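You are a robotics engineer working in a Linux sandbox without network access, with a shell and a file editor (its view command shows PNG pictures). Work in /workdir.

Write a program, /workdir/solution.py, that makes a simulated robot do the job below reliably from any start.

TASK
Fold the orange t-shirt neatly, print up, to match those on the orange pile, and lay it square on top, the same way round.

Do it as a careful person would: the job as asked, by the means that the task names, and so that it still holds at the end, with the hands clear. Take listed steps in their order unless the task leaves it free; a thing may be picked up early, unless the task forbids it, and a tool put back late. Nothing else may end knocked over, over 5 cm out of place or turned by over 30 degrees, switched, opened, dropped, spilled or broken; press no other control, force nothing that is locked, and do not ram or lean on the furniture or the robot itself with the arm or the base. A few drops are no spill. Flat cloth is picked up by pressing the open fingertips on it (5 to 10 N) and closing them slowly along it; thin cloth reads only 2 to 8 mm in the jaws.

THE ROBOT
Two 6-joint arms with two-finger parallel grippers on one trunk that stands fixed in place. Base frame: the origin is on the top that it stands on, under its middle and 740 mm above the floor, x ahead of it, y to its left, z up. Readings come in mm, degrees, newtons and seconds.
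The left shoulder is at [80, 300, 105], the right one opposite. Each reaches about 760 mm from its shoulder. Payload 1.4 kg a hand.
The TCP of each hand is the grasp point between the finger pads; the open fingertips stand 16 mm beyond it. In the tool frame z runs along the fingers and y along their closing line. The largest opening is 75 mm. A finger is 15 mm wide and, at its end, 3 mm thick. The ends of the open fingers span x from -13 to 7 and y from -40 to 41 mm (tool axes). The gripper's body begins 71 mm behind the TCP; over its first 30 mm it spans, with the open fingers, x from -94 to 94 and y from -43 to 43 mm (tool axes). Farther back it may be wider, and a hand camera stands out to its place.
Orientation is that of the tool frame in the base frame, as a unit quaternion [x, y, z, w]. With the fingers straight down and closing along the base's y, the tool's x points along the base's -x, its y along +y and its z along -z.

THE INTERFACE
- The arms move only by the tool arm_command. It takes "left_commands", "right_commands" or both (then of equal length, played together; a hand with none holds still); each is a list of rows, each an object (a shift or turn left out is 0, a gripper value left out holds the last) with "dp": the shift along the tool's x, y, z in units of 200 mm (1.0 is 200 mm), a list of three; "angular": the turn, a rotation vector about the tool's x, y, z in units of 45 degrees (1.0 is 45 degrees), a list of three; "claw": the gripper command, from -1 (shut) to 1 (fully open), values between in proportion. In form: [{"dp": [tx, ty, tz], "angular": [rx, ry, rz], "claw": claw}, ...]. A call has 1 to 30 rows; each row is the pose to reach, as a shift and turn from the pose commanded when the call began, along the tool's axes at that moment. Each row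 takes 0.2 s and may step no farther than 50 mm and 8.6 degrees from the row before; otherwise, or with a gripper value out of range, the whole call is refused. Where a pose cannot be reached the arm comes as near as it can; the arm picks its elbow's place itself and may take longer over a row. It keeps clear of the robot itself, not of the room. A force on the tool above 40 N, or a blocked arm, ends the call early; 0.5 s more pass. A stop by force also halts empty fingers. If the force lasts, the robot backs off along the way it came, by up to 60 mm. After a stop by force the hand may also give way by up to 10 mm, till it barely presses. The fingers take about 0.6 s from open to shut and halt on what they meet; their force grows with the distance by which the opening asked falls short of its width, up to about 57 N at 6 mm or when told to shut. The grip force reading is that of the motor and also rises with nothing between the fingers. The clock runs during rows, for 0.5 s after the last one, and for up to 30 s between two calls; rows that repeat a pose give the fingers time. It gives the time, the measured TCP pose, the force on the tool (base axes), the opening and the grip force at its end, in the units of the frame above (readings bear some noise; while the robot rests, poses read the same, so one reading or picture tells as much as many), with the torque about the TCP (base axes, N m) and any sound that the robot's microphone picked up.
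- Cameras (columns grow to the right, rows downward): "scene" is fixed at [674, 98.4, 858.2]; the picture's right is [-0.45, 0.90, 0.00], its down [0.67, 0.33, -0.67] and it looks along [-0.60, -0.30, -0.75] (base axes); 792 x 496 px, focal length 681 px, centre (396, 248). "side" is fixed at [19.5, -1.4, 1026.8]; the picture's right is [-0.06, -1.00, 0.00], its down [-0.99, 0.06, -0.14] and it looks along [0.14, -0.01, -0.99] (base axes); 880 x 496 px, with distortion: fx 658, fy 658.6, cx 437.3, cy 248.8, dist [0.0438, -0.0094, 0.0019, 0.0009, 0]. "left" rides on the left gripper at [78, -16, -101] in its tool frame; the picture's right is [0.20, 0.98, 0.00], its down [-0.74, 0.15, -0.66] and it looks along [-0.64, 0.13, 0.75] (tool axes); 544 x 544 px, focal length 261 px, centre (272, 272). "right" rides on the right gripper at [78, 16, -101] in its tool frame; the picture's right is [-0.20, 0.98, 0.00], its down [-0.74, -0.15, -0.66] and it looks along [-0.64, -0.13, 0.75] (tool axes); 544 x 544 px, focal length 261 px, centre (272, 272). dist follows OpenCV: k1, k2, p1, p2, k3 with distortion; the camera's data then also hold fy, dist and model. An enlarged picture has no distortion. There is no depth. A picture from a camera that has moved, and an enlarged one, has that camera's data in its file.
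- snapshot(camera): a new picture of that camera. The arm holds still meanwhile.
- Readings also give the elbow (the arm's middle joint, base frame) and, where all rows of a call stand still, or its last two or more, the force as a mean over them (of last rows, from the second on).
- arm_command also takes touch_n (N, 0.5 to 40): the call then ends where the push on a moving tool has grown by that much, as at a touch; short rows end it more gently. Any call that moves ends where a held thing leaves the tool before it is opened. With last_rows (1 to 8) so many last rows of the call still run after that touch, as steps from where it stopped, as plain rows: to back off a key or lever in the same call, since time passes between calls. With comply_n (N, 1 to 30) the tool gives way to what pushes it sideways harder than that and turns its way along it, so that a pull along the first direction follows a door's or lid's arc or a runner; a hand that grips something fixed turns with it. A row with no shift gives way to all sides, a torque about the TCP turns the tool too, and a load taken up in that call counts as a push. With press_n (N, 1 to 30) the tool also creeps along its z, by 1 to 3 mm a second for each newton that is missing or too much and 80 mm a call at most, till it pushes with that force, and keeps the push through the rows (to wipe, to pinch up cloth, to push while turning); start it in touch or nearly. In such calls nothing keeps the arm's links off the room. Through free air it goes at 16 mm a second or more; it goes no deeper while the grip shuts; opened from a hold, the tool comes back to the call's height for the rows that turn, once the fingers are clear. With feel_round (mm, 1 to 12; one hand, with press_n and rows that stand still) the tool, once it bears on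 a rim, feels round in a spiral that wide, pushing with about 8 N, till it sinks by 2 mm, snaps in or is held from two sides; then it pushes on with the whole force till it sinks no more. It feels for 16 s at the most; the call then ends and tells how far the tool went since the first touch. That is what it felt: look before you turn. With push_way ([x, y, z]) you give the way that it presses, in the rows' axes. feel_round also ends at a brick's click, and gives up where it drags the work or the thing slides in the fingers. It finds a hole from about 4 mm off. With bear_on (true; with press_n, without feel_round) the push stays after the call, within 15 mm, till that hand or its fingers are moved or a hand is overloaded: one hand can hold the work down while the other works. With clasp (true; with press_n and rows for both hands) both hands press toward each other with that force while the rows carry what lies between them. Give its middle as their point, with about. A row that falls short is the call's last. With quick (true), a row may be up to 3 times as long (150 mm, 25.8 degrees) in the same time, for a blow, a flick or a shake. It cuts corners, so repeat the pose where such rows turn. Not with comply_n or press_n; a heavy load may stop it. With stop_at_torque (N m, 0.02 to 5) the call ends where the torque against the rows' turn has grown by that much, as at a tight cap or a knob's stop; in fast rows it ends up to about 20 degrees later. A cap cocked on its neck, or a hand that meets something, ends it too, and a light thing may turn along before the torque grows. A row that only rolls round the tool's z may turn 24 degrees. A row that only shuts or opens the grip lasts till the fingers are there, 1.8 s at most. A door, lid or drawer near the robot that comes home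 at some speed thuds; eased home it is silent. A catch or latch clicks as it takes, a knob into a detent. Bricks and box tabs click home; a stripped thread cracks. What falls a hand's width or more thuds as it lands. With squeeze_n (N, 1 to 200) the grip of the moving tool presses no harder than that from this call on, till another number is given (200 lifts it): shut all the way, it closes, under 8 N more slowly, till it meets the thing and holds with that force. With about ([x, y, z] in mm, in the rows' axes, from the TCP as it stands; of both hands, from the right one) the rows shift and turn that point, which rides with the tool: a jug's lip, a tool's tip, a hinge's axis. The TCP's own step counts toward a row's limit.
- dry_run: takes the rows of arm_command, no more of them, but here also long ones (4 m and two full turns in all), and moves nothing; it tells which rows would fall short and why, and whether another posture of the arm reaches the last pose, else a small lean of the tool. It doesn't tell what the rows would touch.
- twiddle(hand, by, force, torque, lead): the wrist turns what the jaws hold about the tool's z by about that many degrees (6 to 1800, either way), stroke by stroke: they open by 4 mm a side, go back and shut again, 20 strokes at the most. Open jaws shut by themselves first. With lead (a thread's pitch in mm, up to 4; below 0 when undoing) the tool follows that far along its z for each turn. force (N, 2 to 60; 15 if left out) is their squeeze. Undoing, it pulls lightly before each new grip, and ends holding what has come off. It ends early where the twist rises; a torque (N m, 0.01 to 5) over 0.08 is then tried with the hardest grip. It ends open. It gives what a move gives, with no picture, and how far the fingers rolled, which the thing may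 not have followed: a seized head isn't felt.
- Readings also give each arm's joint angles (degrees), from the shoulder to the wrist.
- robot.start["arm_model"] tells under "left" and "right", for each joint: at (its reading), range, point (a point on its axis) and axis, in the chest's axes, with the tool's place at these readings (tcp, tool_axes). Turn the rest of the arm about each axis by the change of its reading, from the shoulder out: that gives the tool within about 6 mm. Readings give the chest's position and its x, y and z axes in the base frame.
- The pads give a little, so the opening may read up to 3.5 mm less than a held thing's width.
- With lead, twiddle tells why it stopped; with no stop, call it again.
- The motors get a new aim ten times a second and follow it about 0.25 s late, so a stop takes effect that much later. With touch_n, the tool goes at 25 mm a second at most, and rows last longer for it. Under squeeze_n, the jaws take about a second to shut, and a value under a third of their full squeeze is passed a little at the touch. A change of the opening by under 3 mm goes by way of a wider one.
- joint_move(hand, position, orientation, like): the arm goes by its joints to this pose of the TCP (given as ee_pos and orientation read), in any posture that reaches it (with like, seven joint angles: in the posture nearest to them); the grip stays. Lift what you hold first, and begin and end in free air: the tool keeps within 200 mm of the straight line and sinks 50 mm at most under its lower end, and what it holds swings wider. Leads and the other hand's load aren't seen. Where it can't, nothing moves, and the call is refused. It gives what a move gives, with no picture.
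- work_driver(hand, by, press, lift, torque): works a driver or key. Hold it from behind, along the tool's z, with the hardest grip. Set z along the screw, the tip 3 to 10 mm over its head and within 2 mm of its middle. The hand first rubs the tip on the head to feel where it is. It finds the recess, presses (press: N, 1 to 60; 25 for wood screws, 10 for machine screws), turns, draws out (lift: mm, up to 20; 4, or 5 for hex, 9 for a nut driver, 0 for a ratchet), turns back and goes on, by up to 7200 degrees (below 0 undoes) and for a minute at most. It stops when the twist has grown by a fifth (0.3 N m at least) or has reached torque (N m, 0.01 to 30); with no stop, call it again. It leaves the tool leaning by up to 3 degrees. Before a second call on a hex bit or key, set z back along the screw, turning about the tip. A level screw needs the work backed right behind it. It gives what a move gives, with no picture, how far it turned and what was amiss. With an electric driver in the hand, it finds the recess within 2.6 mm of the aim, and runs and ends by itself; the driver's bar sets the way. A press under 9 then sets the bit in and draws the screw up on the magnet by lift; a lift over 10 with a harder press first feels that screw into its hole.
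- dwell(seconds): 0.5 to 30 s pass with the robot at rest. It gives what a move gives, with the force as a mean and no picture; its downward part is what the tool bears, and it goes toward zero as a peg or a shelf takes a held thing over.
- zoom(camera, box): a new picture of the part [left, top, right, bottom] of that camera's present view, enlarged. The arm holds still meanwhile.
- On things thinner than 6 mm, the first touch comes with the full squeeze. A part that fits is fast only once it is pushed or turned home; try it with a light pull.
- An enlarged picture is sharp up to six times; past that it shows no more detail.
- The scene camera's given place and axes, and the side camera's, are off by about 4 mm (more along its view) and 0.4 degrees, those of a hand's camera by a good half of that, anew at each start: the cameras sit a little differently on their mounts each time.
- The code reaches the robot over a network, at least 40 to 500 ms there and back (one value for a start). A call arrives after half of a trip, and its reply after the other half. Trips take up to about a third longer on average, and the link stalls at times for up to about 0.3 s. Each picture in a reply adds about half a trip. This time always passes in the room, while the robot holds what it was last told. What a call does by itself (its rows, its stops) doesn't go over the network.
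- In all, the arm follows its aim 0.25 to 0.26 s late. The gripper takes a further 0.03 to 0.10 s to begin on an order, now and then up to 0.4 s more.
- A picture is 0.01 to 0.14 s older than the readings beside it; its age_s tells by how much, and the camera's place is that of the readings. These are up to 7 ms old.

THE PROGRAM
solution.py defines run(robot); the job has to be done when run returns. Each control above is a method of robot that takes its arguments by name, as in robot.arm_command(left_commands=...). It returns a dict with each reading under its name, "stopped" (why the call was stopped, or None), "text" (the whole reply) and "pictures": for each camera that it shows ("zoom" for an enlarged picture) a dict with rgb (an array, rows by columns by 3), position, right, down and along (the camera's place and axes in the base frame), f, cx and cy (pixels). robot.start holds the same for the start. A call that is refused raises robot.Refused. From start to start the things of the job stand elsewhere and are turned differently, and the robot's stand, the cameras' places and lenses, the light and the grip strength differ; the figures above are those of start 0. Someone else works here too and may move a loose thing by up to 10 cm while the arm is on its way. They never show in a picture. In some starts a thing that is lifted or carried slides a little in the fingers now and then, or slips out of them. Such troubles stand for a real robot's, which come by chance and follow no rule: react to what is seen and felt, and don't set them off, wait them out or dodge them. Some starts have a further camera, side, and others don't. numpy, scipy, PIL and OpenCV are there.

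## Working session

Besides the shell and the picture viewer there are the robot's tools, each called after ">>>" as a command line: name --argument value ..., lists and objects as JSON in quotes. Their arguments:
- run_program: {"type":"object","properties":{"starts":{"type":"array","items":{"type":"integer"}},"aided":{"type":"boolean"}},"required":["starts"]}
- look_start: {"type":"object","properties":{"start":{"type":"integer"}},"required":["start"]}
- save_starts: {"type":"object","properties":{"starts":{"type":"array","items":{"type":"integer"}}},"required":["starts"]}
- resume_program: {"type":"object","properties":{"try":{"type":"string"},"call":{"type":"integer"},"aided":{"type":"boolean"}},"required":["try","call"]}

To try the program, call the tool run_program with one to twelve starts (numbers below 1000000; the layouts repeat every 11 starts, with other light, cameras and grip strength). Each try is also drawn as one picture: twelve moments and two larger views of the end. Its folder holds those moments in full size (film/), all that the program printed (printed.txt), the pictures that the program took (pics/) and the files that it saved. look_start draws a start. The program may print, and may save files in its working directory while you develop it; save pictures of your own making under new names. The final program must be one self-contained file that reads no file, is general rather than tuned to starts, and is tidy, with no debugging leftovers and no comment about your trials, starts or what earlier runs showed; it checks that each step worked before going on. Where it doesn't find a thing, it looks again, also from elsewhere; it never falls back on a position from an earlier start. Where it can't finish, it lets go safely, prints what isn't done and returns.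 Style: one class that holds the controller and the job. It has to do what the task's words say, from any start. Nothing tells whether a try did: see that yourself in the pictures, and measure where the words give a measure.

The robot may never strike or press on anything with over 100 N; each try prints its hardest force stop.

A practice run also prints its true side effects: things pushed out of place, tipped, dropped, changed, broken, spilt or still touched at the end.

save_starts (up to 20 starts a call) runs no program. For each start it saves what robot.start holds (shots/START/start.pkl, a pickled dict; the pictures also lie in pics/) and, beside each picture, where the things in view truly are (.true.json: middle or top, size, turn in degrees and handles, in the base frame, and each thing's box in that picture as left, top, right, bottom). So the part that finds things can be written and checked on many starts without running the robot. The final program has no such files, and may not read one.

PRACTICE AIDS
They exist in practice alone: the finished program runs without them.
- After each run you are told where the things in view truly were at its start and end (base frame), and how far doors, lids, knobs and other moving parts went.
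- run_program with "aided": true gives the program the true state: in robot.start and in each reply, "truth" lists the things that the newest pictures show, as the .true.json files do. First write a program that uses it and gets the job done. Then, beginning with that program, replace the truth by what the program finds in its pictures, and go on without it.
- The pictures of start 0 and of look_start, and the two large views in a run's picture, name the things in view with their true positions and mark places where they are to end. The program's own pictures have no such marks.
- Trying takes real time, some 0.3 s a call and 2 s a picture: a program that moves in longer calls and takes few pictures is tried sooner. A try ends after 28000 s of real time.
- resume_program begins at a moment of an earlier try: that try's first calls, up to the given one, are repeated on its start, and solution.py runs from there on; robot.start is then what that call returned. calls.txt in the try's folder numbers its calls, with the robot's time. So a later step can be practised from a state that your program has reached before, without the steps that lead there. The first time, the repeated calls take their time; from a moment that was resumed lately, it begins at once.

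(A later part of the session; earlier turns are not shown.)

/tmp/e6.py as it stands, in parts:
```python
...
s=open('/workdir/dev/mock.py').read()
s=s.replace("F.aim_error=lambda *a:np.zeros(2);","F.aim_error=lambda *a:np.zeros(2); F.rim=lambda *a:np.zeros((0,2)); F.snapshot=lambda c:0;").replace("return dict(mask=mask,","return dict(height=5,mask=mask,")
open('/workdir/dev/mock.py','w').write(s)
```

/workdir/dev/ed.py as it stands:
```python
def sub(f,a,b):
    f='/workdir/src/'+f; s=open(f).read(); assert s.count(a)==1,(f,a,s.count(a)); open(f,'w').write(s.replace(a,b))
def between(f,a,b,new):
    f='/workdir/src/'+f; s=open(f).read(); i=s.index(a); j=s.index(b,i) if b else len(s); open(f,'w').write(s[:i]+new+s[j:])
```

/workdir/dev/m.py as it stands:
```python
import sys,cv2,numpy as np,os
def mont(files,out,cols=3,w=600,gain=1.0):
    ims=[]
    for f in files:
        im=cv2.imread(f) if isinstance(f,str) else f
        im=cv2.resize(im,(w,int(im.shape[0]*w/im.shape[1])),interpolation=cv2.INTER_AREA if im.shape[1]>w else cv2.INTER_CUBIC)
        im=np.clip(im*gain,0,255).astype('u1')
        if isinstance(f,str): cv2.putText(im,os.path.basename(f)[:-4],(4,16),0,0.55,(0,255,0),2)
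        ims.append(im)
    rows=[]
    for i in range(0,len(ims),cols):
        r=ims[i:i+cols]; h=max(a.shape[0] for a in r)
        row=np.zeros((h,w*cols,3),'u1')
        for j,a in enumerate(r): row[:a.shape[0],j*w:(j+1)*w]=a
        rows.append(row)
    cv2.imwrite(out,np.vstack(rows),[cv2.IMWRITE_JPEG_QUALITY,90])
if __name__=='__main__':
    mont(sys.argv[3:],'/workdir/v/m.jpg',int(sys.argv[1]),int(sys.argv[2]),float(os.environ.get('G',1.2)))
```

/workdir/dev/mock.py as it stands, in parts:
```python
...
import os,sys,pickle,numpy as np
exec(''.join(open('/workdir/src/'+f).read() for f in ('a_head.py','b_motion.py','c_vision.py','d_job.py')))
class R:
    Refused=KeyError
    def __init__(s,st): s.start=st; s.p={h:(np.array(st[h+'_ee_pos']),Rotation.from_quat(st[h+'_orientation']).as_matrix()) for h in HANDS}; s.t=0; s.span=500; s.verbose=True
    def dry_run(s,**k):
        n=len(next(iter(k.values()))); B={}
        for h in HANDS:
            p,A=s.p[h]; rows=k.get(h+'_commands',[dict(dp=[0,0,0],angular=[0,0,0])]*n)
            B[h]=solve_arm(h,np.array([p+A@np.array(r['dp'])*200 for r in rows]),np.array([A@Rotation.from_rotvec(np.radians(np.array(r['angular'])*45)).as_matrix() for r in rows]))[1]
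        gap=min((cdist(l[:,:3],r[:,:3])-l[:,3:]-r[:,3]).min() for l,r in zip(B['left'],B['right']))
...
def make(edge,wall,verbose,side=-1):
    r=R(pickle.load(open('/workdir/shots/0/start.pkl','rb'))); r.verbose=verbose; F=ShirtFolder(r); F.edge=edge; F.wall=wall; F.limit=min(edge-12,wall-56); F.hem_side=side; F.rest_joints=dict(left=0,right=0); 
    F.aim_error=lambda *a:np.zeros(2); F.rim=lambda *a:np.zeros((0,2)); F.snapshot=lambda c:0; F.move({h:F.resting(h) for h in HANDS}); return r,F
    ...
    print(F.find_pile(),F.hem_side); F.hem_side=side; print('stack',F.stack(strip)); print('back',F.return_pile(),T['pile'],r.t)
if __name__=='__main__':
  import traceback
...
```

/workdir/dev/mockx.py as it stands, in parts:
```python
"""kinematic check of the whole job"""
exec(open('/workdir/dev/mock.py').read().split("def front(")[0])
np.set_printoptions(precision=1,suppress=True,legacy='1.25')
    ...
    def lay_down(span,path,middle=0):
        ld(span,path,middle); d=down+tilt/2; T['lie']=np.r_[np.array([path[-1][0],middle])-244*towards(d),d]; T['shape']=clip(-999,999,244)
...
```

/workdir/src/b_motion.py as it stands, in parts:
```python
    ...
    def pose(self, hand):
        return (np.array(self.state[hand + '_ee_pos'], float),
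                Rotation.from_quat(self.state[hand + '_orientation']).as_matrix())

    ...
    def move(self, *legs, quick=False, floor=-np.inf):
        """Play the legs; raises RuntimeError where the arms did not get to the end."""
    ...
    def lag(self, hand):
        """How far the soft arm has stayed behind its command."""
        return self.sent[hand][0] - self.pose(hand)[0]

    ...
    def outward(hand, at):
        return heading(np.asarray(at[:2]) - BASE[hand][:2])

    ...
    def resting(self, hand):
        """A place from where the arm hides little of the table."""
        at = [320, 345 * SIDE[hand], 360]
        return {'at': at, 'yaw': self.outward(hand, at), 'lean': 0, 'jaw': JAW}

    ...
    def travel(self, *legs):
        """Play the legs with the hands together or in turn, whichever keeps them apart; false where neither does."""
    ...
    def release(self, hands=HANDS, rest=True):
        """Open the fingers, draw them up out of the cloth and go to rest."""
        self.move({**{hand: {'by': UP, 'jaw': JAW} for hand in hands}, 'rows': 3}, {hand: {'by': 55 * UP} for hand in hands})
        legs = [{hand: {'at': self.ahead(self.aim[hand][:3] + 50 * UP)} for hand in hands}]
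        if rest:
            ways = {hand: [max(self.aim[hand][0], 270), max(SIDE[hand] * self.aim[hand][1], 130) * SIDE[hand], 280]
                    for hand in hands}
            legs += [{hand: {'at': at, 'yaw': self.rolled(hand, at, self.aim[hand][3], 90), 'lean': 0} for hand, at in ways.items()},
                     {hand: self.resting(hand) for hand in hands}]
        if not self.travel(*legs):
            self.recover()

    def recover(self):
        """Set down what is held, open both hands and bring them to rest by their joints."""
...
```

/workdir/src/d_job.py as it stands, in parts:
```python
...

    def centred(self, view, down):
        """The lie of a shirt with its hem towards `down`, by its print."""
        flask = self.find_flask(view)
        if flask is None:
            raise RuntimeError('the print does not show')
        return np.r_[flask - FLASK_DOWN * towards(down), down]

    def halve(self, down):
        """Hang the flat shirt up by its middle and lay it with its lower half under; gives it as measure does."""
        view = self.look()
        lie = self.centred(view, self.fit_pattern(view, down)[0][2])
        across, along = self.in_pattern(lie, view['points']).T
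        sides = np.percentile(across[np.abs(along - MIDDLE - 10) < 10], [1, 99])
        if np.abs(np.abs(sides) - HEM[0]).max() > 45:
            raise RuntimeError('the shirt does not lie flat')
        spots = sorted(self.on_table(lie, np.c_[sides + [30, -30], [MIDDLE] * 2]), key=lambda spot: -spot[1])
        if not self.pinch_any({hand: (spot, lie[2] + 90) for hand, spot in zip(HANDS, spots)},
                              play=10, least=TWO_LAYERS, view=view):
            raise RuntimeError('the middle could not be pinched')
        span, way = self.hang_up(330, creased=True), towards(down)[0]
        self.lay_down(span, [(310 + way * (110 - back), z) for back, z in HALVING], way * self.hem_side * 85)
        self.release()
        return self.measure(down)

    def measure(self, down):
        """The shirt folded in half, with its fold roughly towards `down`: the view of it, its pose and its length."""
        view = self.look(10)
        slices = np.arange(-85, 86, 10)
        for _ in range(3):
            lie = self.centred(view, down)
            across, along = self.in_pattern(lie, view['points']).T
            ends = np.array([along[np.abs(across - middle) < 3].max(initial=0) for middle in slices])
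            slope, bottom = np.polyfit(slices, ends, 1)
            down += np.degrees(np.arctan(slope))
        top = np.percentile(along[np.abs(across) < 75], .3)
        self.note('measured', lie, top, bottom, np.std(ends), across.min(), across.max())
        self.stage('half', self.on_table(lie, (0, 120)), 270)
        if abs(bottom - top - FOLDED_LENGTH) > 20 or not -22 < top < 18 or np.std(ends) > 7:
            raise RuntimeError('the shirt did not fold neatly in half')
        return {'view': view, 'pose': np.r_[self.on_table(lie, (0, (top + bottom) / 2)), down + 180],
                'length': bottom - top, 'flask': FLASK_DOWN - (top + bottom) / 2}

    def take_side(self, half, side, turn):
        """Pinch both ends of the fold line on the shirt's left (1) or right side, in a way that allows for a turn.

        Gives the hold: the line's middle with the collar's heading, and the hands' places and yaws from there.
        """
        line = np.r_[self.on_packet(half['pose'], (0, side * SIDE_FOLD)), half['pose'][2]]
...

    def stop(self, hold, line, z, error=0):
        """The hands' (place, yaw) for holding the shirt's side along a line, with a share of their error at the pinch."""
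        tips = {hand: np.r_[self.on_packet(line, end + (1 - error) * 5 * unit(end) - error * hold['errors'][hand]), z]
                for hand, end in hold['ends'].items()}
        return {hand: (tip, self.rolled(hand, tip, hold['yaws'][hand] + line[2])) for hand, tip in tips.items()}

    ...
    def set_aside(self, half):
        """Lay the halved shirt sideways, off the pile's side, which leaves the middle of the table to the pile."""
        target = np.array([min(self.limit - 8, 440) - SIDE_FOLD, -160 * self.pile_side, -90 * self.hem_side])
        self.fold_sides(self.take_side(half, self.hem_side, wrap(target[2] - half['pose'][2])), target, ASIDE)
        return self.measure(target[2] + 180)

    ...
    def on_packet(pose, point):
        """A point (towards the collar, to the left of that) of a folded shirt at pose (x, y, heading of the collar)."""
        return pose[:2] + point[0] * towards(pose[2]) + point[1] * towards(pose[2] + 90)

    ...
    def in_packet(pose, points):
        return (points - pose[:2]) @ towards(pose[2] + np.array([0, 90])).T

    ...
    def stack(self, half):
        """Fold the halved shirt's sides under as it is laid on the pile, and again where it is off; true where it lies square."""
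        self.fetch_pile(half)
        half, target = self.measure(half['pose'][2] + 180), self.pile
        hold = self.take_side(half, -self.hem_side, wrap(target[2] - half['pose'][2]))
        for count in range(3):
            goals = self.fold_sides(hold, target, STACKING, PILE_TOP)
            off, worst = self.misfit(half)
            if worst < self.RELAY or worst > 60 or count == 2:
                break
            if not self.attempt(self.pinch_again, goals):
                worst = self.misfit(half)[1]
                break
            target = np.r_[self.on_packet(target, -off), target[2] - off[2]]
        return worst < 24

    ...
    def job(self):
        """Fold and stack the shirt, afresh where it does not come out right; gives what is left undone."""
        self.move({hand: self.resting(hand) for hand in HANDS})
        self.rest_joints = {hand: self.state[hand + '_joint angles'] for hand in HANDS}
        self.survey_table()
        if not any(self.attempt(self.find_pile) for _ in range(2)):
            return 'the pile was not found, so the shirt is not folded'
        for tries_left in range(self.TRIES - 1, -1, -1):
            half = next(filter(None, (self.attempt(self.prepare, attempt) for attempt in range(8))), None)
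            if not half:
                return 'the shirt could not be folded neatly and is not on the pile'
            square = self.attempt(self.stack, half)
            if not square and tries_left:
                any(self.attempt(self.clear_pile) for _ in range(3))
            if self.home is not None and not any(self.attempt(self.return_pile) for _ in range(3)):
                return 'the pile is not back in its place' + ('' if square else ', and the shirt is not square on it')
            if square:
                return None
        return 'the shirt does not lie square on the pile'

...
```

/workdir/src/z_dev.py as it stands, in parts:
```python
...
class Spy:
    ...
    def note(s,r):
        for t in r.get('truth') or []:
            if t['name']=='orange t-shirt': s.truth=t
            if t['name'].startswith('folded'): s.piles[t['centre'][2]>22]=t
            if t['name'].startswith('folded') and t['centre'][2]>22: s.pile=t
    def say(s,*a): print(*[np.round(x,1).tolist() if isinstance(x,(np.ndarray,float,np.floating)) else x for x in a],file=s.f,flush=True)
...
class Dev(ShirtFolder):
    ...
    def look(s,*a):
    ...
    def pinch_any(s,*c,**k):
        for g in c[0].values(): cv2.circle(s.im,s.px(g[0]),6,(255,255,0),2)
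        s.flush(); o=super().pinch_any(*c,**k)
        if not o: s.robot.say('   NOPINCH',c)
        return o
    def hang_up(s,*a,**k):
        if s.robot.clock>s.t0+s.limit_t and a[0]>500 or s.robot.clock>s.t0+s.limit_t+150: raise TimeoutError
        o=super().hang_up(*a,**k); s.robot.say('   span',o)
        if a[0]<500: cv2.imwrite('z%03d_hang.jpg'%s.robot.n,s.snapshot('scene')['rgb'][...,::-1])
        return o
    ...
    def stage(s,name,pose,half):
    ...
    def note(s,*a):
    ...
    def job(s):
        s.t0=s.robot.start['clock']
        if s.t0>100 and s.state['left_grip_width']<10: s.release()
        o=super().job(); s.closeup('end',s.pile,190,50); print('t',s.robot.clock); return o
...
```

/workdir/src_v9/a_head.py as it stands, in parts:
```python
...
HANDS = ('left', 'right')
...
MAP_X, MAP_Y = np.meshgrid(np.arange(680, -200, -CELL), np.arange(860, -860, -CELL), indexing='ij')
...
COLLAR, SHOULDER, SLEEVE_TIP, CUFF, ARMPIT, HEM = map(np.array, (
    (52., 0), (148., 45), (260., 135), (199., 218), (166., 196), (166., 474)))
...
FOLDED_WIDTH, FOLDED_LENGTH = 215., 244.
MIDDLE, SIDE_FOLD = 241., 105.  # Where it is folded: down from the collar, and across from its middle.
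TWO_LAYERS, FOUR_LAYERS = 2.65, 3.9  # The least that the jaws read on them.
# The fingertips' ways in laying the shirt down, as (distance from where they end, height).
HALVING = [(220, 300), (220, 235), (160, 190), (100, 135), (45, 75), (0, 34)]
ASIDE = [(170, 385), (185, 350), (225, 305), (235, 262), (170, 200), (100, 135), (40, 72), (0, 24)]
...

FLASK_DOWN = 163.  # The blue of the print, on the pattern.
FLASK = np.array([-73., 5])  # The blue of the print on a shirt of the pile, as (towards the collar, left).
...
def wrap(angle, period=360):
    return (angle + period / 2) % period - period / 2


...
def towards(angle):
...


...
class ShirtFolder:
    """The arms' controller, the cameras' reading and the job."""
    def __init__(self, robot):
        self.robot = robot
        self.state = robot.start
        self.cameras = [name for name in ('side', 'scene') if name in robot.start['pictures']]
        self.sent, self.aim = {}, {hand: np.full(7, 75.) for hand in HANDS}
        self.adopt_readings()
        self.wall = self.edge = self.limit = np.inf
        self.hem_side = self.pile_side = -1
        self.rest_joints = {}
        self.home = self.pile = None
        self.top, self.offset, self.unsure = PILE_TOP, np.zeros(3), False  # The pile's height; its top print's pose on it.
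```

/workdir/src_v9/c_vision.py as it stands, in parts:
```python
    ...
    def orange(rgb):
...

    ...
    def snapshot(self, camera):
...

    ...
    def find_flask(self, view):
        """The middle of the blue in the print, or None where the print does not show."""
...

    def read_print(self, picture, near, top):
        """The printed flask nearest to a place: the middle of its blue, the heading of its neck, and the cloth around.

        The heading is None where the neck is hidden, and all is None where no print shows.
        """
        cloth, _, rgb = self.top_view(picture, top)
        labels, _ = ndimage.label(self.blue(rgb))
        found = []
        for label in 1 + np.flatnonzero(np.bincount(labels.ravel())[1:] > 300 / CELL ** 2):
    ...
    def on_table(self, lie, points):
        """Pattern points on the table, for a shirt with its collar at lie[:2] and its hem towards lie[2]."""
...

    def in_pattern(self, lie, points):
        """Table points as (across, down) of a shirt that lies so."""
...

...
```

View /workdir/v/m.jpg

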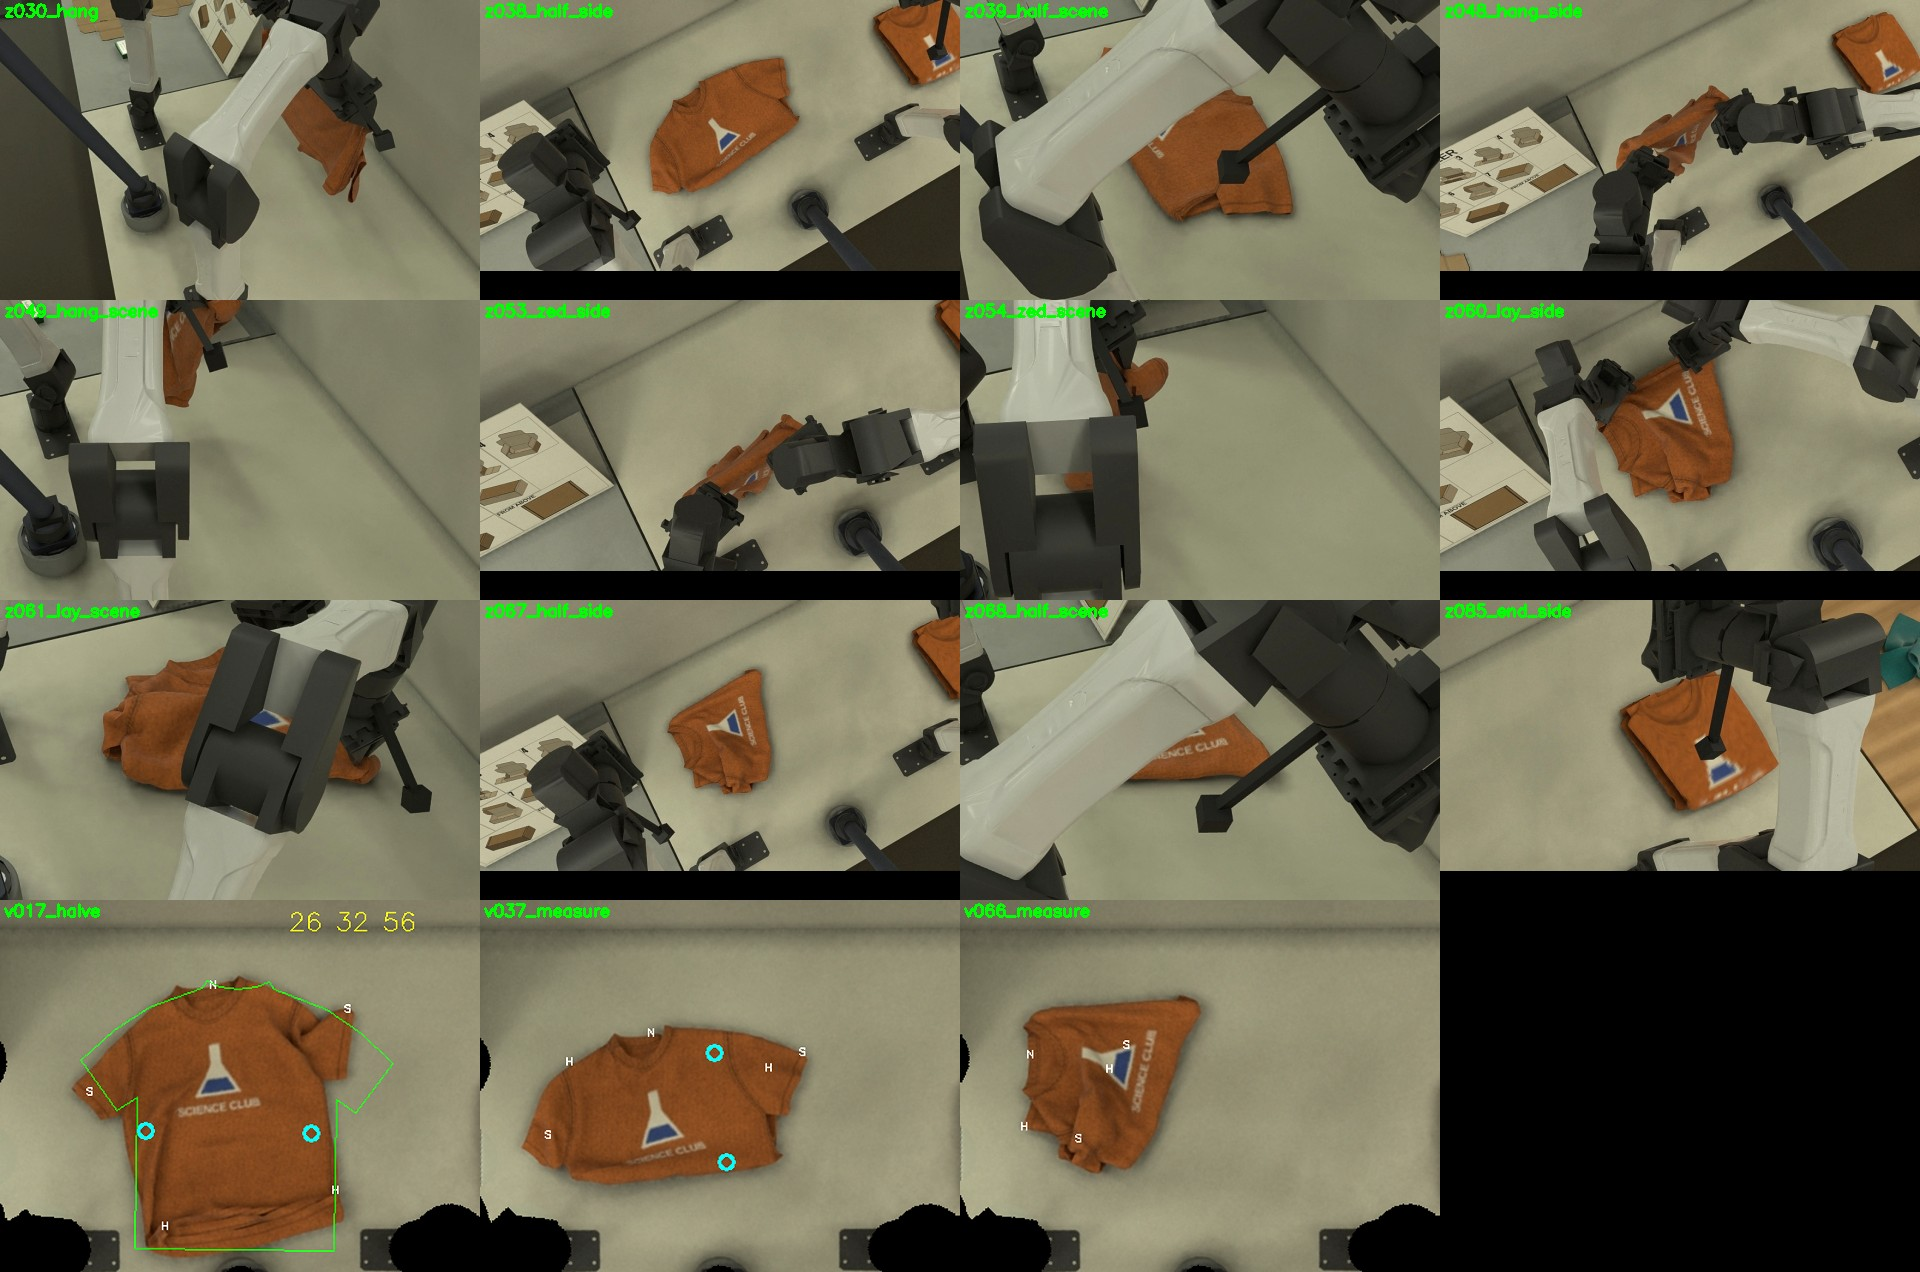

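```bash
cd /workdir && grep -H -E "located|^edge|   aim " runs/0{19,2}*_start18/log.txt | cut -c1-170 | head -60; python3 dev/m.py 3 640 runs/027_start18/{a020,a021,a043,a044,h070,h072}.jpg
```

```text
runs/019_start18/log.txt:edge 602.0 602.0 [216.7, -547.6, -1.6] -1 -1
runs/019_start18/log.txt:   located [227.3, -539.4, -2.1] slabs [[248, -518, -3], [240, -520, -1]]
runs/019_start18/log.txt:   located [300.7, -346.8, 3.9] slabs [[309, -344, 3], [299, -339, 6]]
runs/019_start18/log.txt:   located [198.9, -548.0, -10.2] slabs [[309, -344, 3], [209, -529, -6]]
runs/019_start18/log.txt:   located [234.7, -536.5, -13.7] slabs [[309, -344, 3], [240, -521, 0]]
runs/020_start18/log.txt:edge 602.0 602.0 [216.7, -547.7, -1.7] -1 -1
runs/020_start18/log.txt:   aim left [-1.7, 2.2]
runs/020_start18/log.txt:   aim right [-5.4, -2.9]
runs/020_start18/log.txt:   located [227.3, -539.0, -1.9] slabs [[248, -518, -3], [240, -520, -1]]
runs/020_start18/log.txt:   located [228.1, -539.7, -2.1] slabs [[248, -518, -3], [240, -520, -1]]
runs/020_start18/log.txt:   located [278.8, -360.5, 5.5] slabs [[289, -351, 4], [279, -350, 7]]
runs/020_start18/log.txt:   aim left [-6.1, 2.4]
runs/020_start18/log.txt:   aim right [-16.5, 4.9]
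runs/021_start18/log.txt:edge 602.0 602.0 [216.6, -552.8, -1.9] -1 -1
runs/021_start18/log.txt:   aim left [-1.0, 3.0]
runs/021_start18/log.txt:   aim right [-6.9, -4.4]
runs/021_start18/log.txt:   located [227.1, -544.4, -2.2] slabs [[248, -518, -3], [240, -520, -1]]
runs/021_start18/log.txt:   located [298.7, -351.3, 4.1] slabs [[305, -345, 3], [297, -338, 6]]
runs/021_start18/log.txt:   aim left [0.0, 0.0]
runs/021_start18/log.txt:   aim right [-5.0, 1.2]
runs/022_start18/log.txt:edge 602.0 602.0 [216.5, -552.5, -1.7] -1 -1
runs/022_start18/log.txt:   aim left [0.3, 2.6]
runs/022_start18/log.txt:   aim right [-7.2, -4.6]
runs/022_start18/log.txt:   located [227.0, -544.6, -2.4] slabs [[248, -518, -3], [240, -520, -1]]
runs/022_start18/log.txt:   located [299.6, -354.0, 4.0] slabs [[306, -347, 2], [297, -341, 6]]
runs/022_start18/log.txt:   aim left [0.0, 0.0]
runs/022_start18/log.txt:   aim right [-1.8, 1.4]
runs/022_start18/log.txt:   located [192.5, -563.2, -12.6] slabs [[221, -533, -4], [210, -534, -1]]
runs/022_start18/log.txt:   located [227.3, -560.8, -16.1] slabs [[245, -532, -4], [243, -532, -3]]
runs/023_start18/log.txt:edge 602.0 602.0 [216.5, -552.4, -1.3] -1 -1
runs/023_start18/log.txt:   aim left [0.3, 2.7]
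runs/023_start18/log.txt:   aim right [-7.0, -4.5]
runs/023_start18/log.txt:   aim left [-11.2, 4.9]
runs/023_start18/log.txt:   aim right [-8.9, -10.3]
runs/023_start18/log.txt:   aim right [0.3, -21.6]
runs/023_start18/log.txt:   aim left [-8.3, 12.0]
runs/023_start18/log.txt:   located [227.1, -544.4, -2.2] slabs [[248, -518, -3], [240, -520, -1]]
runs/023_start18/log.txt:   located [266.1, -405.4, 3.7] slabs [[279, -393, 2], [268, -386, 6]]
runs/023_start18/log.txt:   located [304.8, -274.6, 4.3] slabs [[311, -275, 3], [300, -271, 6]]
runs/023_start18/log.txt:   aim left [-0.5, 16.7]
runs/023_start18/log.txt:   aim right [-3.3, -15.1]
runs/024_start18/log.txt:edge 602.0 602.0 [216.6, -552.7, -1.7] -1 -1
runs/024_start18/log.txt:   aim left [0.2, 2.7]
runs/024_start18/log.txt:   aim right [-6.9, -4.5]
runs/024_start18/log.txt:   aim left [-4.6, 4.8]
runs/024_start18/log.txt:   aim right [-5.1, -7.2]
runs/024_start18/log.txt:   aim left [-4.3, 12.9]
runs/024_start18/log.txt:   aim right [-13.5, -23.0]
runs/024_start18/log.txt:   located [227.5, -544.8, -2.2] slabs [[248, -518, -3], [240, -520, -1]]
runs/024_start18/log.txt:   located [227.8, -544.2, -1.5] slabs [[248, -518, -3], [240, -520, -1]]
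runs/024_start18/log.txt:   located [261.4, -418.2, 2.5] slabs [[276, -401, 2], [264, -396, 6]]
runs/024_start18/log.txt:   located [287.7, -278.4, 5.7] slabs [[296, -274, 4], [283, -273, 7]]
runs/024_start18/log.txt:   aim left [0.2, 27.0]
runs/024_start18/log.txt:   aim right [0.0, -14.9]
runs/025_start18/log.txt:   aim left [0.1, 2.5]
runs/025_start18/log.txt:   aim right [-7.2, -4.5]
runs/025_start18/log.txt:   aim left [-9.4, 6.9]
runs/025_start18/log.txt:   aim right [4.4, -13.8]
runs/025_start18/log.txt:   aim left [0.9, 5.8]
runs/025_start18/log.txt:   aim right [-3.2, -9.5]
```

View /workdir/v/m.jpg

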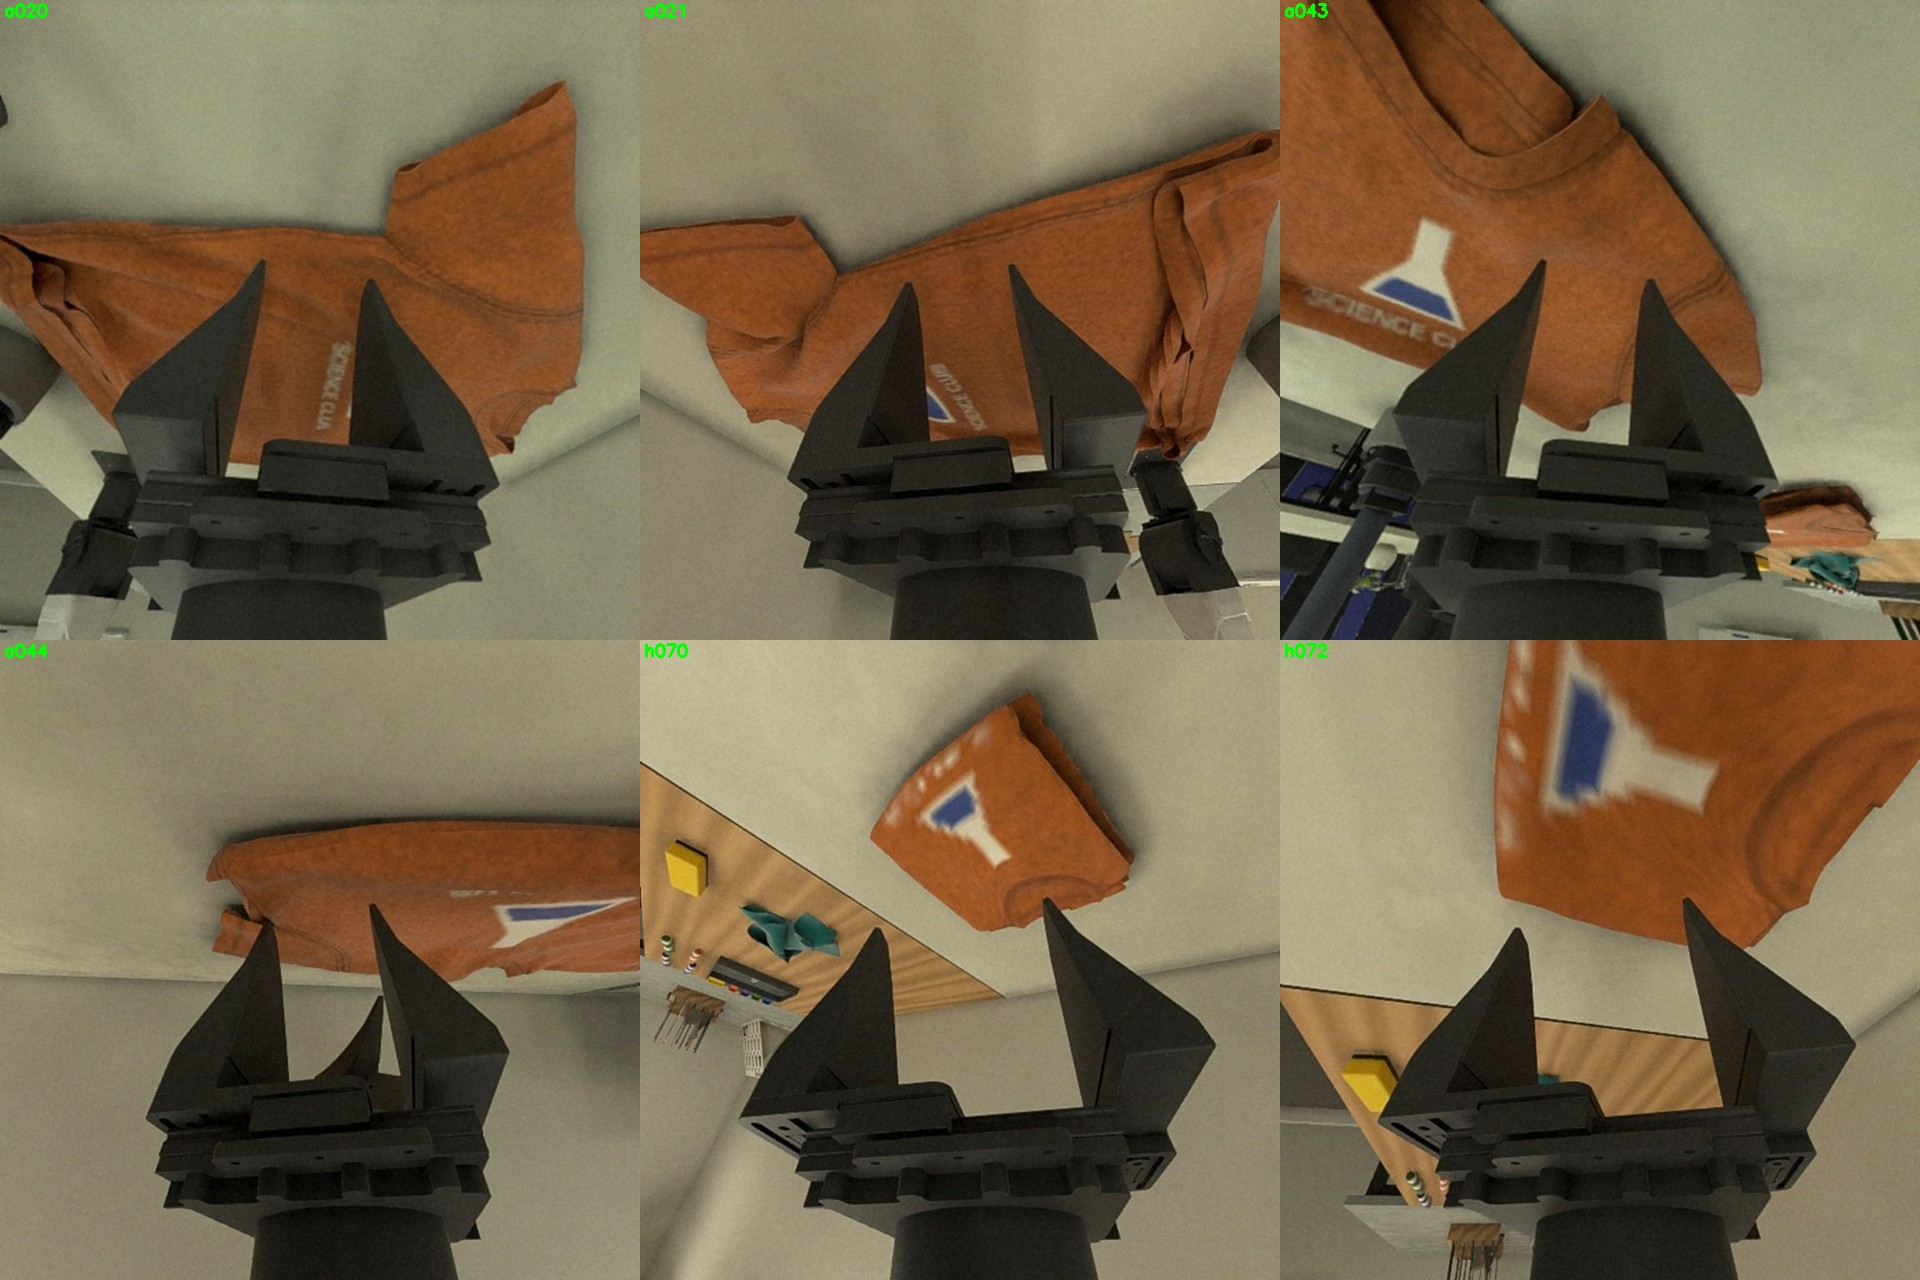

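```bash
cd /workdir && cat > /tmp/p1.py <<'EOF'
import glob,pickle
exec(open('/workdir/dev/mock.py').read().split("class R:")[0])
def load(f):
    d=pickle.load(open(f,'rb')); n=MAP_X.size
    mask=np.unpackbits(d['mask'])[:n].reshape(MAP_X.shape)>0; seen=np.unpackbits(d['seen'])[:n].reshape(MAP_X.shape)>0; rgb=cv2.imdecode(d['rgb'],1)
    cloth=ShirtFolder.orange(rgb)&mask
    printed = ndimage.binary_erosion(mask, iterations=4) & ~cloth & seen & (rgb[..., 2] > 1.8 * np.median(rgb[cloth][:, 2]))
    return dict(mask=mask,seen=seen,rgb=rgb,print=printed,points=np.c_[MAP_X[mask],MAP_Y[mask]],truth=d['truth'],cloth=cloth)
if __name__=='__main__':
  F=ShirtFolder.__new__(ShirtFolder); tiles=[]; seenk=set()
  for f in sorted(glob.glob('/workdir/runs/0[12]*/v*.pkl')):
    try: v=load(f)
    except Exception as e: continue
    fl=F.find_flask(v)
    if fl is None or v['mask'].sum()*4<85000: continue
    k=f.split('/')[-2].split('_')[1]
    if sum(1 for a in seenk if a[0]==k)>=2: continue
    seenk.add((k,f))
    i,j=int((680-fl[0])/2),int((860-fl[1])/2)
    a=v['rgb'][max(i-55,0):i+55,j-55:j+55,::-1]; 
    if a.shape[:2]!=(110,110): continue
    b=v['print'][i-55:i+55,j-55:j+55]; t=cv2.resize(np.hstack([a,np.dstack([b*255]*3).astype('u1')]),None,fx=1.7,fy=1.7); cv2.putText(t,f[14:-4],(2,12),0,.4,(0,255,0),1); tiles.append(t); print(f)
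  tiles=tiles[:30]; tiles+=[0*tiles[0]]*(-len(tiles)%5)
  cv2.imwrite('/workdir/v/m.jpg',np.vstack([np.hstack(tiles[i:i+5]) for i in range(0,len(tiles),5)]))
EOF
python3 /tmp/p1.py | wc -l
```

```text
29
```

View /workdir/v/m.jpg

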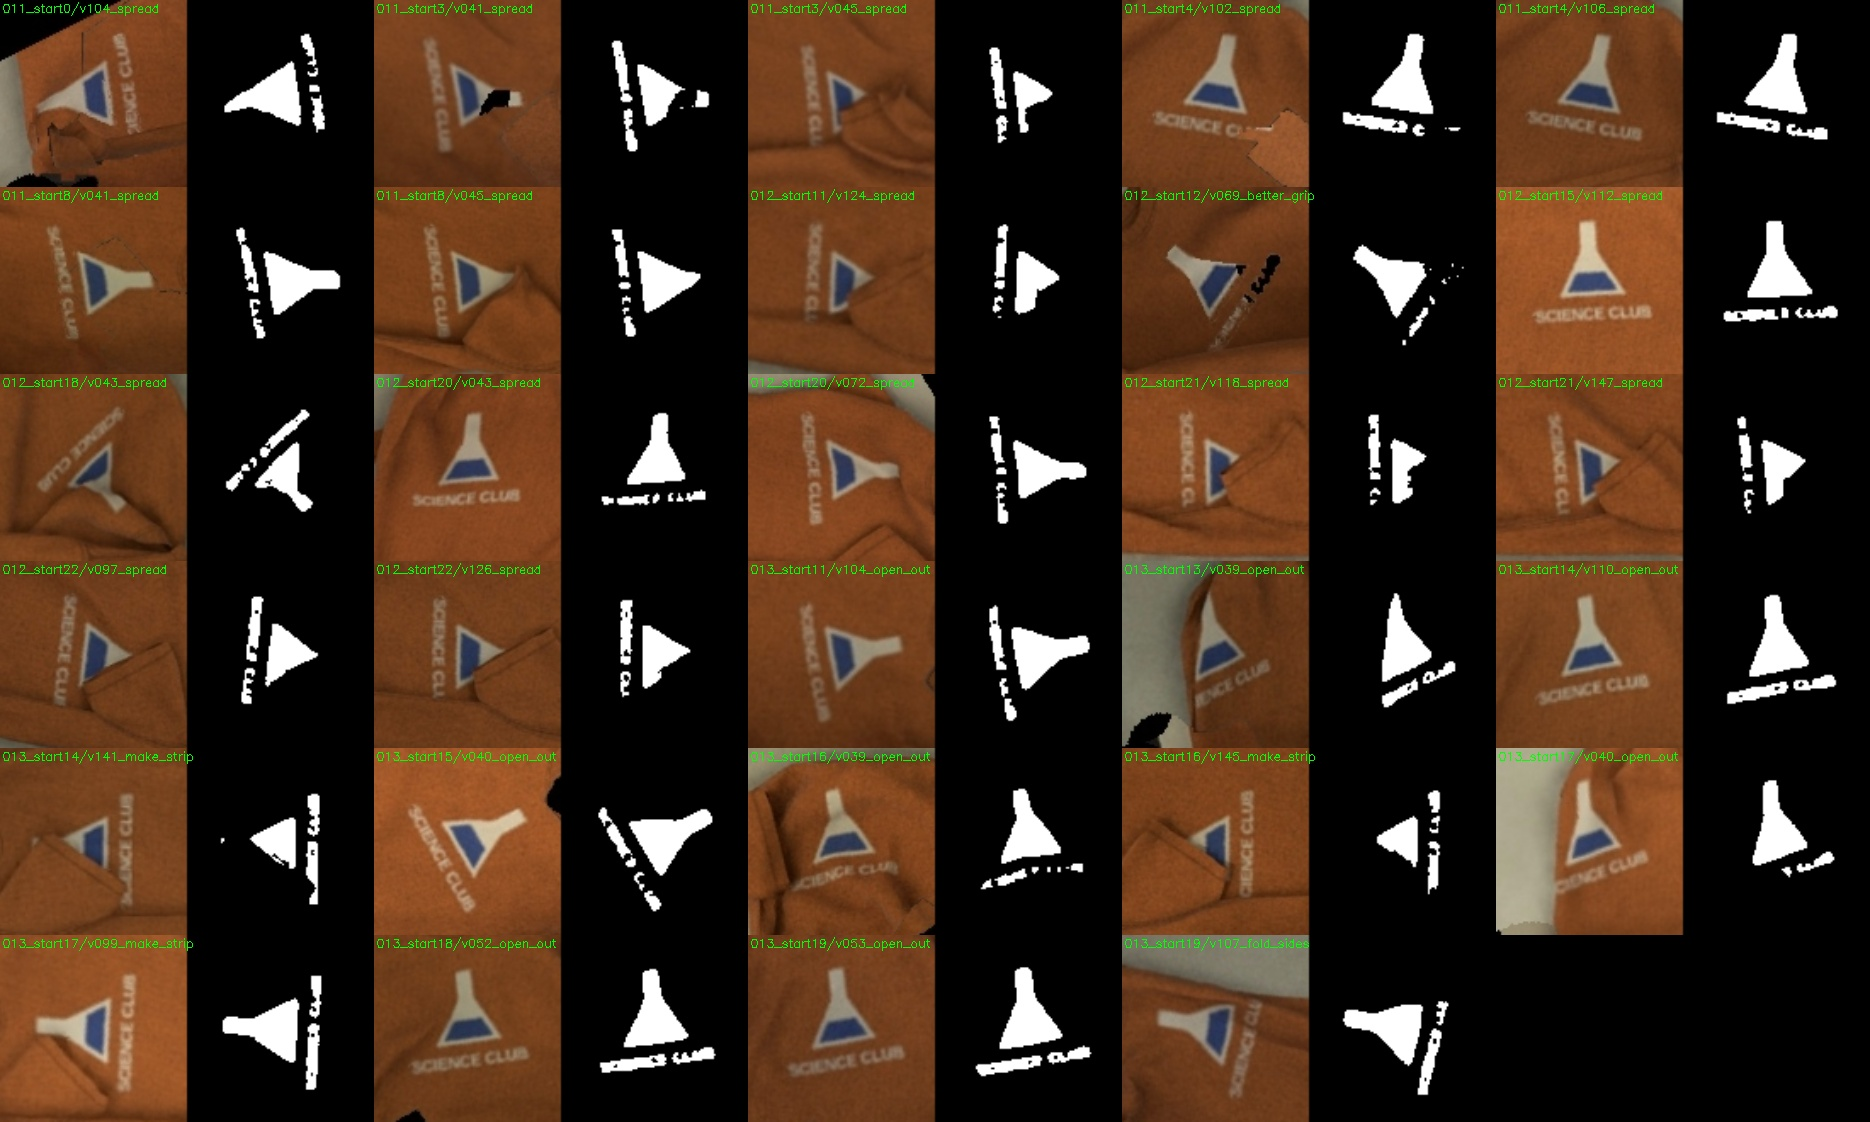

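```bash
cd /workdir && cat > /tmp/e3.py <<'EOF'
exec(open('/workdir/dev/ed.py').read())
between('d_job.py','    def centred(self','    def stop(self','''    def halve(self, down):
        """Hang the flat shirt up by its middle and lay it with its lower half under; gives it as measure does."""
        view = self.look()
        lie = self.read_lie(view, down)
        across, along = self.in_pattern(lie, view['points']).T
        sides = np.percentile(across[np.abs(along - MIDDLE - 10) < 10], [1, 99])
        self.note('sides', lie, sides)
        if np.abs(np.abs(sides) - HEM[0]).max() > 45:
            raise RuntimeError('the shirt does not lie flat')
        spots = sorted(self.on_table(lie, np.c_[sides + [30, -30], [MIDDLE] * 2]), key=lambda spot: -spot[1])
        if not self.pinch_any({hand: (spot, lie[2] + 90) for hand, spot in zip(HANDS, spots)},
                              play=10, least=TWO_LAYERS, view=view):
            raise RuntimeError('the middle could not be pinched')
        span, way = self.hang_up(330, creased=True), towards(down)[0]
        self.lay_down(span, [(320 + way * (120 - back), z) for back, z in HALVING], way * self.hem_side * 60)
        self.release()
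        return self.measure(down)

    def measure(self, down):
        """The shirt folded in half, with its fold roughly towards `down`: the view of it, its pose and its length."""
        view = self.look(10)
        lie = self.read_lie(view, down)
        flask, text, slices = self.on_table(lie, (0, FLASK_DOWN)), lie[2], np.arange(-85, 86, 10)
        for _ in range(3):
            across, along = self.in_pattern(lie, view['points']).T
            ends = np.array([along[np.abs(across - middle) < 3].max(initial=0) for middle in slices])
            slope, bottom = np.polyfit(slices, ends, 1)
            down = lie[2] + np.degrees(np.arctan(slope))
            lie = np.r_[flask - FLASK_DOWN * towards(down), down]
        top = np.percentile(along[np.abs(across) < 75], .3)
        self.note('measured', lie, text, top, bottom, np.std(ends), across.min(), across.max(),
                  'tops', np.int_([along[np.abs(across - middle) < 3].min(initial=999) for middle in range(-160, 161, 20)]))
        self.stage('half', self.on_table(lie, (0, 120)), 270)
        if abs(bottom - top - FOLDED_LENGTH) > 20 or not -22 < top < 18 or np.std(ends) > 7:
            raise RuntimeError('the shirt did not fold neatly in half')
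        return {'view': view, 'pose': np.r_[self.on_table(lie, (0, (top + bottom) / 2)), down + 180],
                'length': bottom - top, 'flask': FLASK_DOWN - (top + bottom) / 2}

    def take_side(self, half, side, target):
        """Pinch both ends of the fold line on the shirt's left (1) or right side, so that it can be turned to a pose.

        Gives the hold: the line's middle with the collar's heading, and the hands' places and yaws from there.
        """
        line, last = (np.r_[self.on_packet(pose, (0, side * SIDE_FOLD)), pose[2]] for pose in (half['pose'], target))
        ends = dict(zip(HANDS[::-self.hem_side], ([half['length'] / 2 - 58, 0], [20 - half['length'] / 2, 0])))
        grips = {}
        for hand, end in ends.items():
            rolls = np.array([pose[2] - self.outward(hand, self.on_packet(pose, end)) for pose in (line, last)])
            back = min(0, 180, key=lambda back: (np.abs(wrap(rolls + back)) * [1.2, 1]).max())
            grips[hand] = self.on_packet(line, end), line[2] + back
        errors = self.pinch_any(grips, lift=20, play=10, backs=[0], least=FOUR_LAYERS, view=half['view'])
        if not errors:
            raise RuntimeError('the side could not be pinched')
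        return {'line': line, 'height': 0, 'side': side, 'ends': {hand: np.array(end) for hand, end in ends.items()},
                'errors': {hand: self.in_packet(line, line[:2] + error) for hand, error in errors.items()},
                'yaws': {hand: self.aim[hand][3] - line[2] for hand in HANDS}}

''')
sub('d_job.py',"self.take_side(half, self.hem_side, wrap(target[2] - half['pose'][2]))","self.take_side(half, self.hem_side, target)")
sub('d_job.py',"self.take_side(half, -self.hem_side, wrap(target[2] - half['pose'][2]))","self.take_side(half, -self.hem_side, target)")
sub('d_job.py',"""        self.move({hand: self.resting(hand) for hand in HANDS})
        self.rest_joints = {hand: self.state[hand + '_joint angles'] for hand in HANDS}
""","""        self.recover()
""")
sub('a_head.py',"        self.rest_joints = {}\n","        self.rest_joints = {hand: robot.start[hand + '_joint angles'] for hand in HANDS}\n")
sub('a_head.py',"HALVING = [(220, 300), (220, 235), (160, 190), (100, 135), (45, 75), (0, 34)]","HALVING = [(240, 300), (240, 238), (175, 210), (110, 160), (50, 92), (0, 34)]")
sub('a_head.py',"FLASK_DOWN = 163.  # The blue of the print, on the pattern.","FLASK_DOWN, TEXT_DOWN = 163., 205.  # The print on the pattern: the blue in its flask, and its line of text.")
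sub('c_vision.py','''    def read_print(self''','''    def read_lie(self, view, down):
        """The lie of a shirt with its hem roughly towards `down`, by its flask and the line of text under that."""
        flask = self.find_flask(view)
        if flask is None:
            raise RuntimeError('the print does not show')
        turns = down + np.arange(-25, 25, .25)
        below = (np.c_[MAP_X[view['print']], MAP_Y[view['print']]] - flask) @ towards(turns).T
        down = turns[np.argmax(np.exp(-((FLASK_DOWN + below - TEXT_DOWN) / 7) ** 2).sum(0))]
        return np.r_[flask - FLASK_DOWN * towards(down), down]

    def read_print(self''')
sub('b_motion.py',"        if not self.travel(*legs):\n            self.recover()","        if not self.travel(*legs) or rest and max(np.linalg.norm(self.lag(hand)) for hand in hands) > 15:\n            self.recover()")
sub('z_dev.py',"if s.t0>100 and s.state['left_grip_width']<10: s.release()","if s.t0>100: s.rest_joints={h:[0,25,0,75,80,90,0] for h in HANDS}\n        if s.t0>100 and s.state['left_grip_width']<10: s.release()")
sub('z_dev.py',"s.snapshot('scene')['rgb'][...,::-1])","s.snapshot('scene')['rgb'][...,::-1]); s.robot.say('   STAGE mid',s.robot.truth)")
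EOF
python3 /tmp/e3.py; cat > /tmp/p2.py <<'EOF'
exec(open('/tmp/p1.py').read().split("if __name__")[0])
F=ShirtFolder.__new__(ShirtFolder)
for f,d in (('027_start18/v017_halve',180),('027_start18/v037_measure',180),('027_start18/v066_measure',270),('013_start18/v052_open_out',180),('013_start14/v110_open_out',180),('012_start15/v112_spread',180),('011_start4/v106_spread',180),('012_start20/v043_spread',180)):
    v=load('/workdir/runs/'+f+'.pkl'); lie=F.read_lie(v,d); a,b=F.in_pattern(lie,np.c_[MAP_X[v['print']],MAP_Y[v['print']]]).T; t=b>192
    print(f,lie.round(1),np.median(b[t]).round(1),np.percentile(a[t],[1,99]).round(),np.polyfit(a[t],b[t],1)[0]*57.3,F.in_pattern(lie,np.array(v['truth']['own_corners']+[v['truth']['neck']])[:,:2]).round().tolist())
EOF
python3 /tmp/p2.py; grep -n "rest_joints" dev/*.py | cut -c1-80; sed -i "s/F.rest_joints=dict(left=0,right=0); //" dev/mock.py; (ONLY="7" DOWN="180 0" FRONT=1 python3 dev/mockx.py  & ONLY="0" DOWN="180 0" FRONT=1 python3 dev/mockx.py > /tmp/m1.txt; wait; cat /tmp/m1.txt) | cut -c1-200
```

```text
027_start18/v017_halve [494.   54.  185.8] 199.8 [-64.  68.] 1.651741761651593 [[110.0, 388.0], [-177.0, 357.0], [-227.0, 57.0], [213.0, 152.0], [-9.0, -4.0]]
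027_start18/v037_measure [405.5 154.1 199.5] 200.0 [-62.  46.] -6.608037563951178 [[103.0, 0.0], [-206.0, 119.0], [-269.0, 114.0], [178.0, 103.0], [-40.0, 0.0]]
027_start18/v066_measure [402.1 290.1 257. ] 201.0 [-66.  67.] 0.6605889304796079 [[135.0, 28.0], [10.0, 144.0], [-34.0, 163.0], [136.0, 120.0], [16.0, 10.0]]
013_start18/v052_open_out [493.8  54.1 185.8] 203.0 [-64. 129.] 65.7342943778707 [[131.0, 366.0], [-182.0, 355.0], [-228.0, 57.0], [213.0, 152.0], [-9.0, -4.0]]
013_start14/v110_open_out [519.3  58.  188.8] 201.1 [-61.  65.] 0.7403054485508379 [[158.0, 369.0], [-153.0, 390.0], [-188.0, 68.0], [251.0, 92.0], [-7.0, 3.0]]
012_start15/v112_spread [553.6   2.7 181.5] 200.7 [-67.  65.] 0.5472995669842028 [[164.0, 313.0], [-155.0, 322.0], [-184.0, 58.0], [160.0, 74.0], [9.0, 43.0]]
011_start4/v106_spread [529.4 -39.  169.2] 200.5 [-65.  64.] 0.7928819318854515 [[193.0, 336.0], [-129.0, 208.0], [-188.0, 80.0], [212.0, 101.0], [-20.0, 19.0]]
012_start20/v043_spread [476.6  10.  173.5] 201.7 [-47.  59.] 7.876317937558798 [[70.0, 351.0], [-117.0, 322.0], [-172.0, 59.0], [123.0, 139.0], [-60.0, -19.0]]
dev/mock.py:48:    r=R(pickle.load(open('/workdir/shots/0/start.pkl','rb'))); r.
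== 7 (600, 600, (240, -520, -1)) 180
== 0 (450, inf, (205, 520, 180)) 180Traceback (most recent call last):
  File "/workdir/dev/mockx.py", line 50, in <module>
    try: whole(*PILES[i],down,bool(os.environ.get('V')),float(os.environ.get('TILT',0)),not os.environ.get('FRONT'))
         ~~~~~^^^^^^^^^^^^^^^^^^^^^^^^^^^^^^^^^^^^^^^^^^^^^^^^^^^^^^^^^^^^^^^^^^^^^^^^^^^^^^^^^^^^^^^^^^^^^^^^^^^^^^
  File "/workdir/dev/mockx.py", line 40, in whole
    half=F.halve(down); print('  half',half['pose'],half['length'],half['flask'])
  File "<string>", line 875, in halve
  File "<string>", line 663, in read_lie
IndexError: arrays used as indices must be of integer (or boolean) type
Traceback (most recent call last):
  File "/workdir/dev/mockx.py", line 50, in <module>
    try: whole(*PILES[i],down,bool(os.environ.get('V')),float(os.environ.get('TILT',0)),not os.environ.get('FRONT'))
         ~~~~~^^^^^^^^^^^^^^^^^^^^^^^^^^^^^^^^^^^^^^^^^^^^^^^^^^^^^^^^^^^^^^^^^^^^^^^^^^^^^^^^^^^^^^^^^^^^^^^^^^^^^^
  File "/workdir/dev/mockx.py", line 40, in whole
    half=F.halve(down); print('  half',half['pose'],half['length'],half['flask'])
  File "<string>", line 875, in halve
  File "<string>", line 663, in read_lie
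IndexError: arrays used as indices must be of integer (or boolean) type
```

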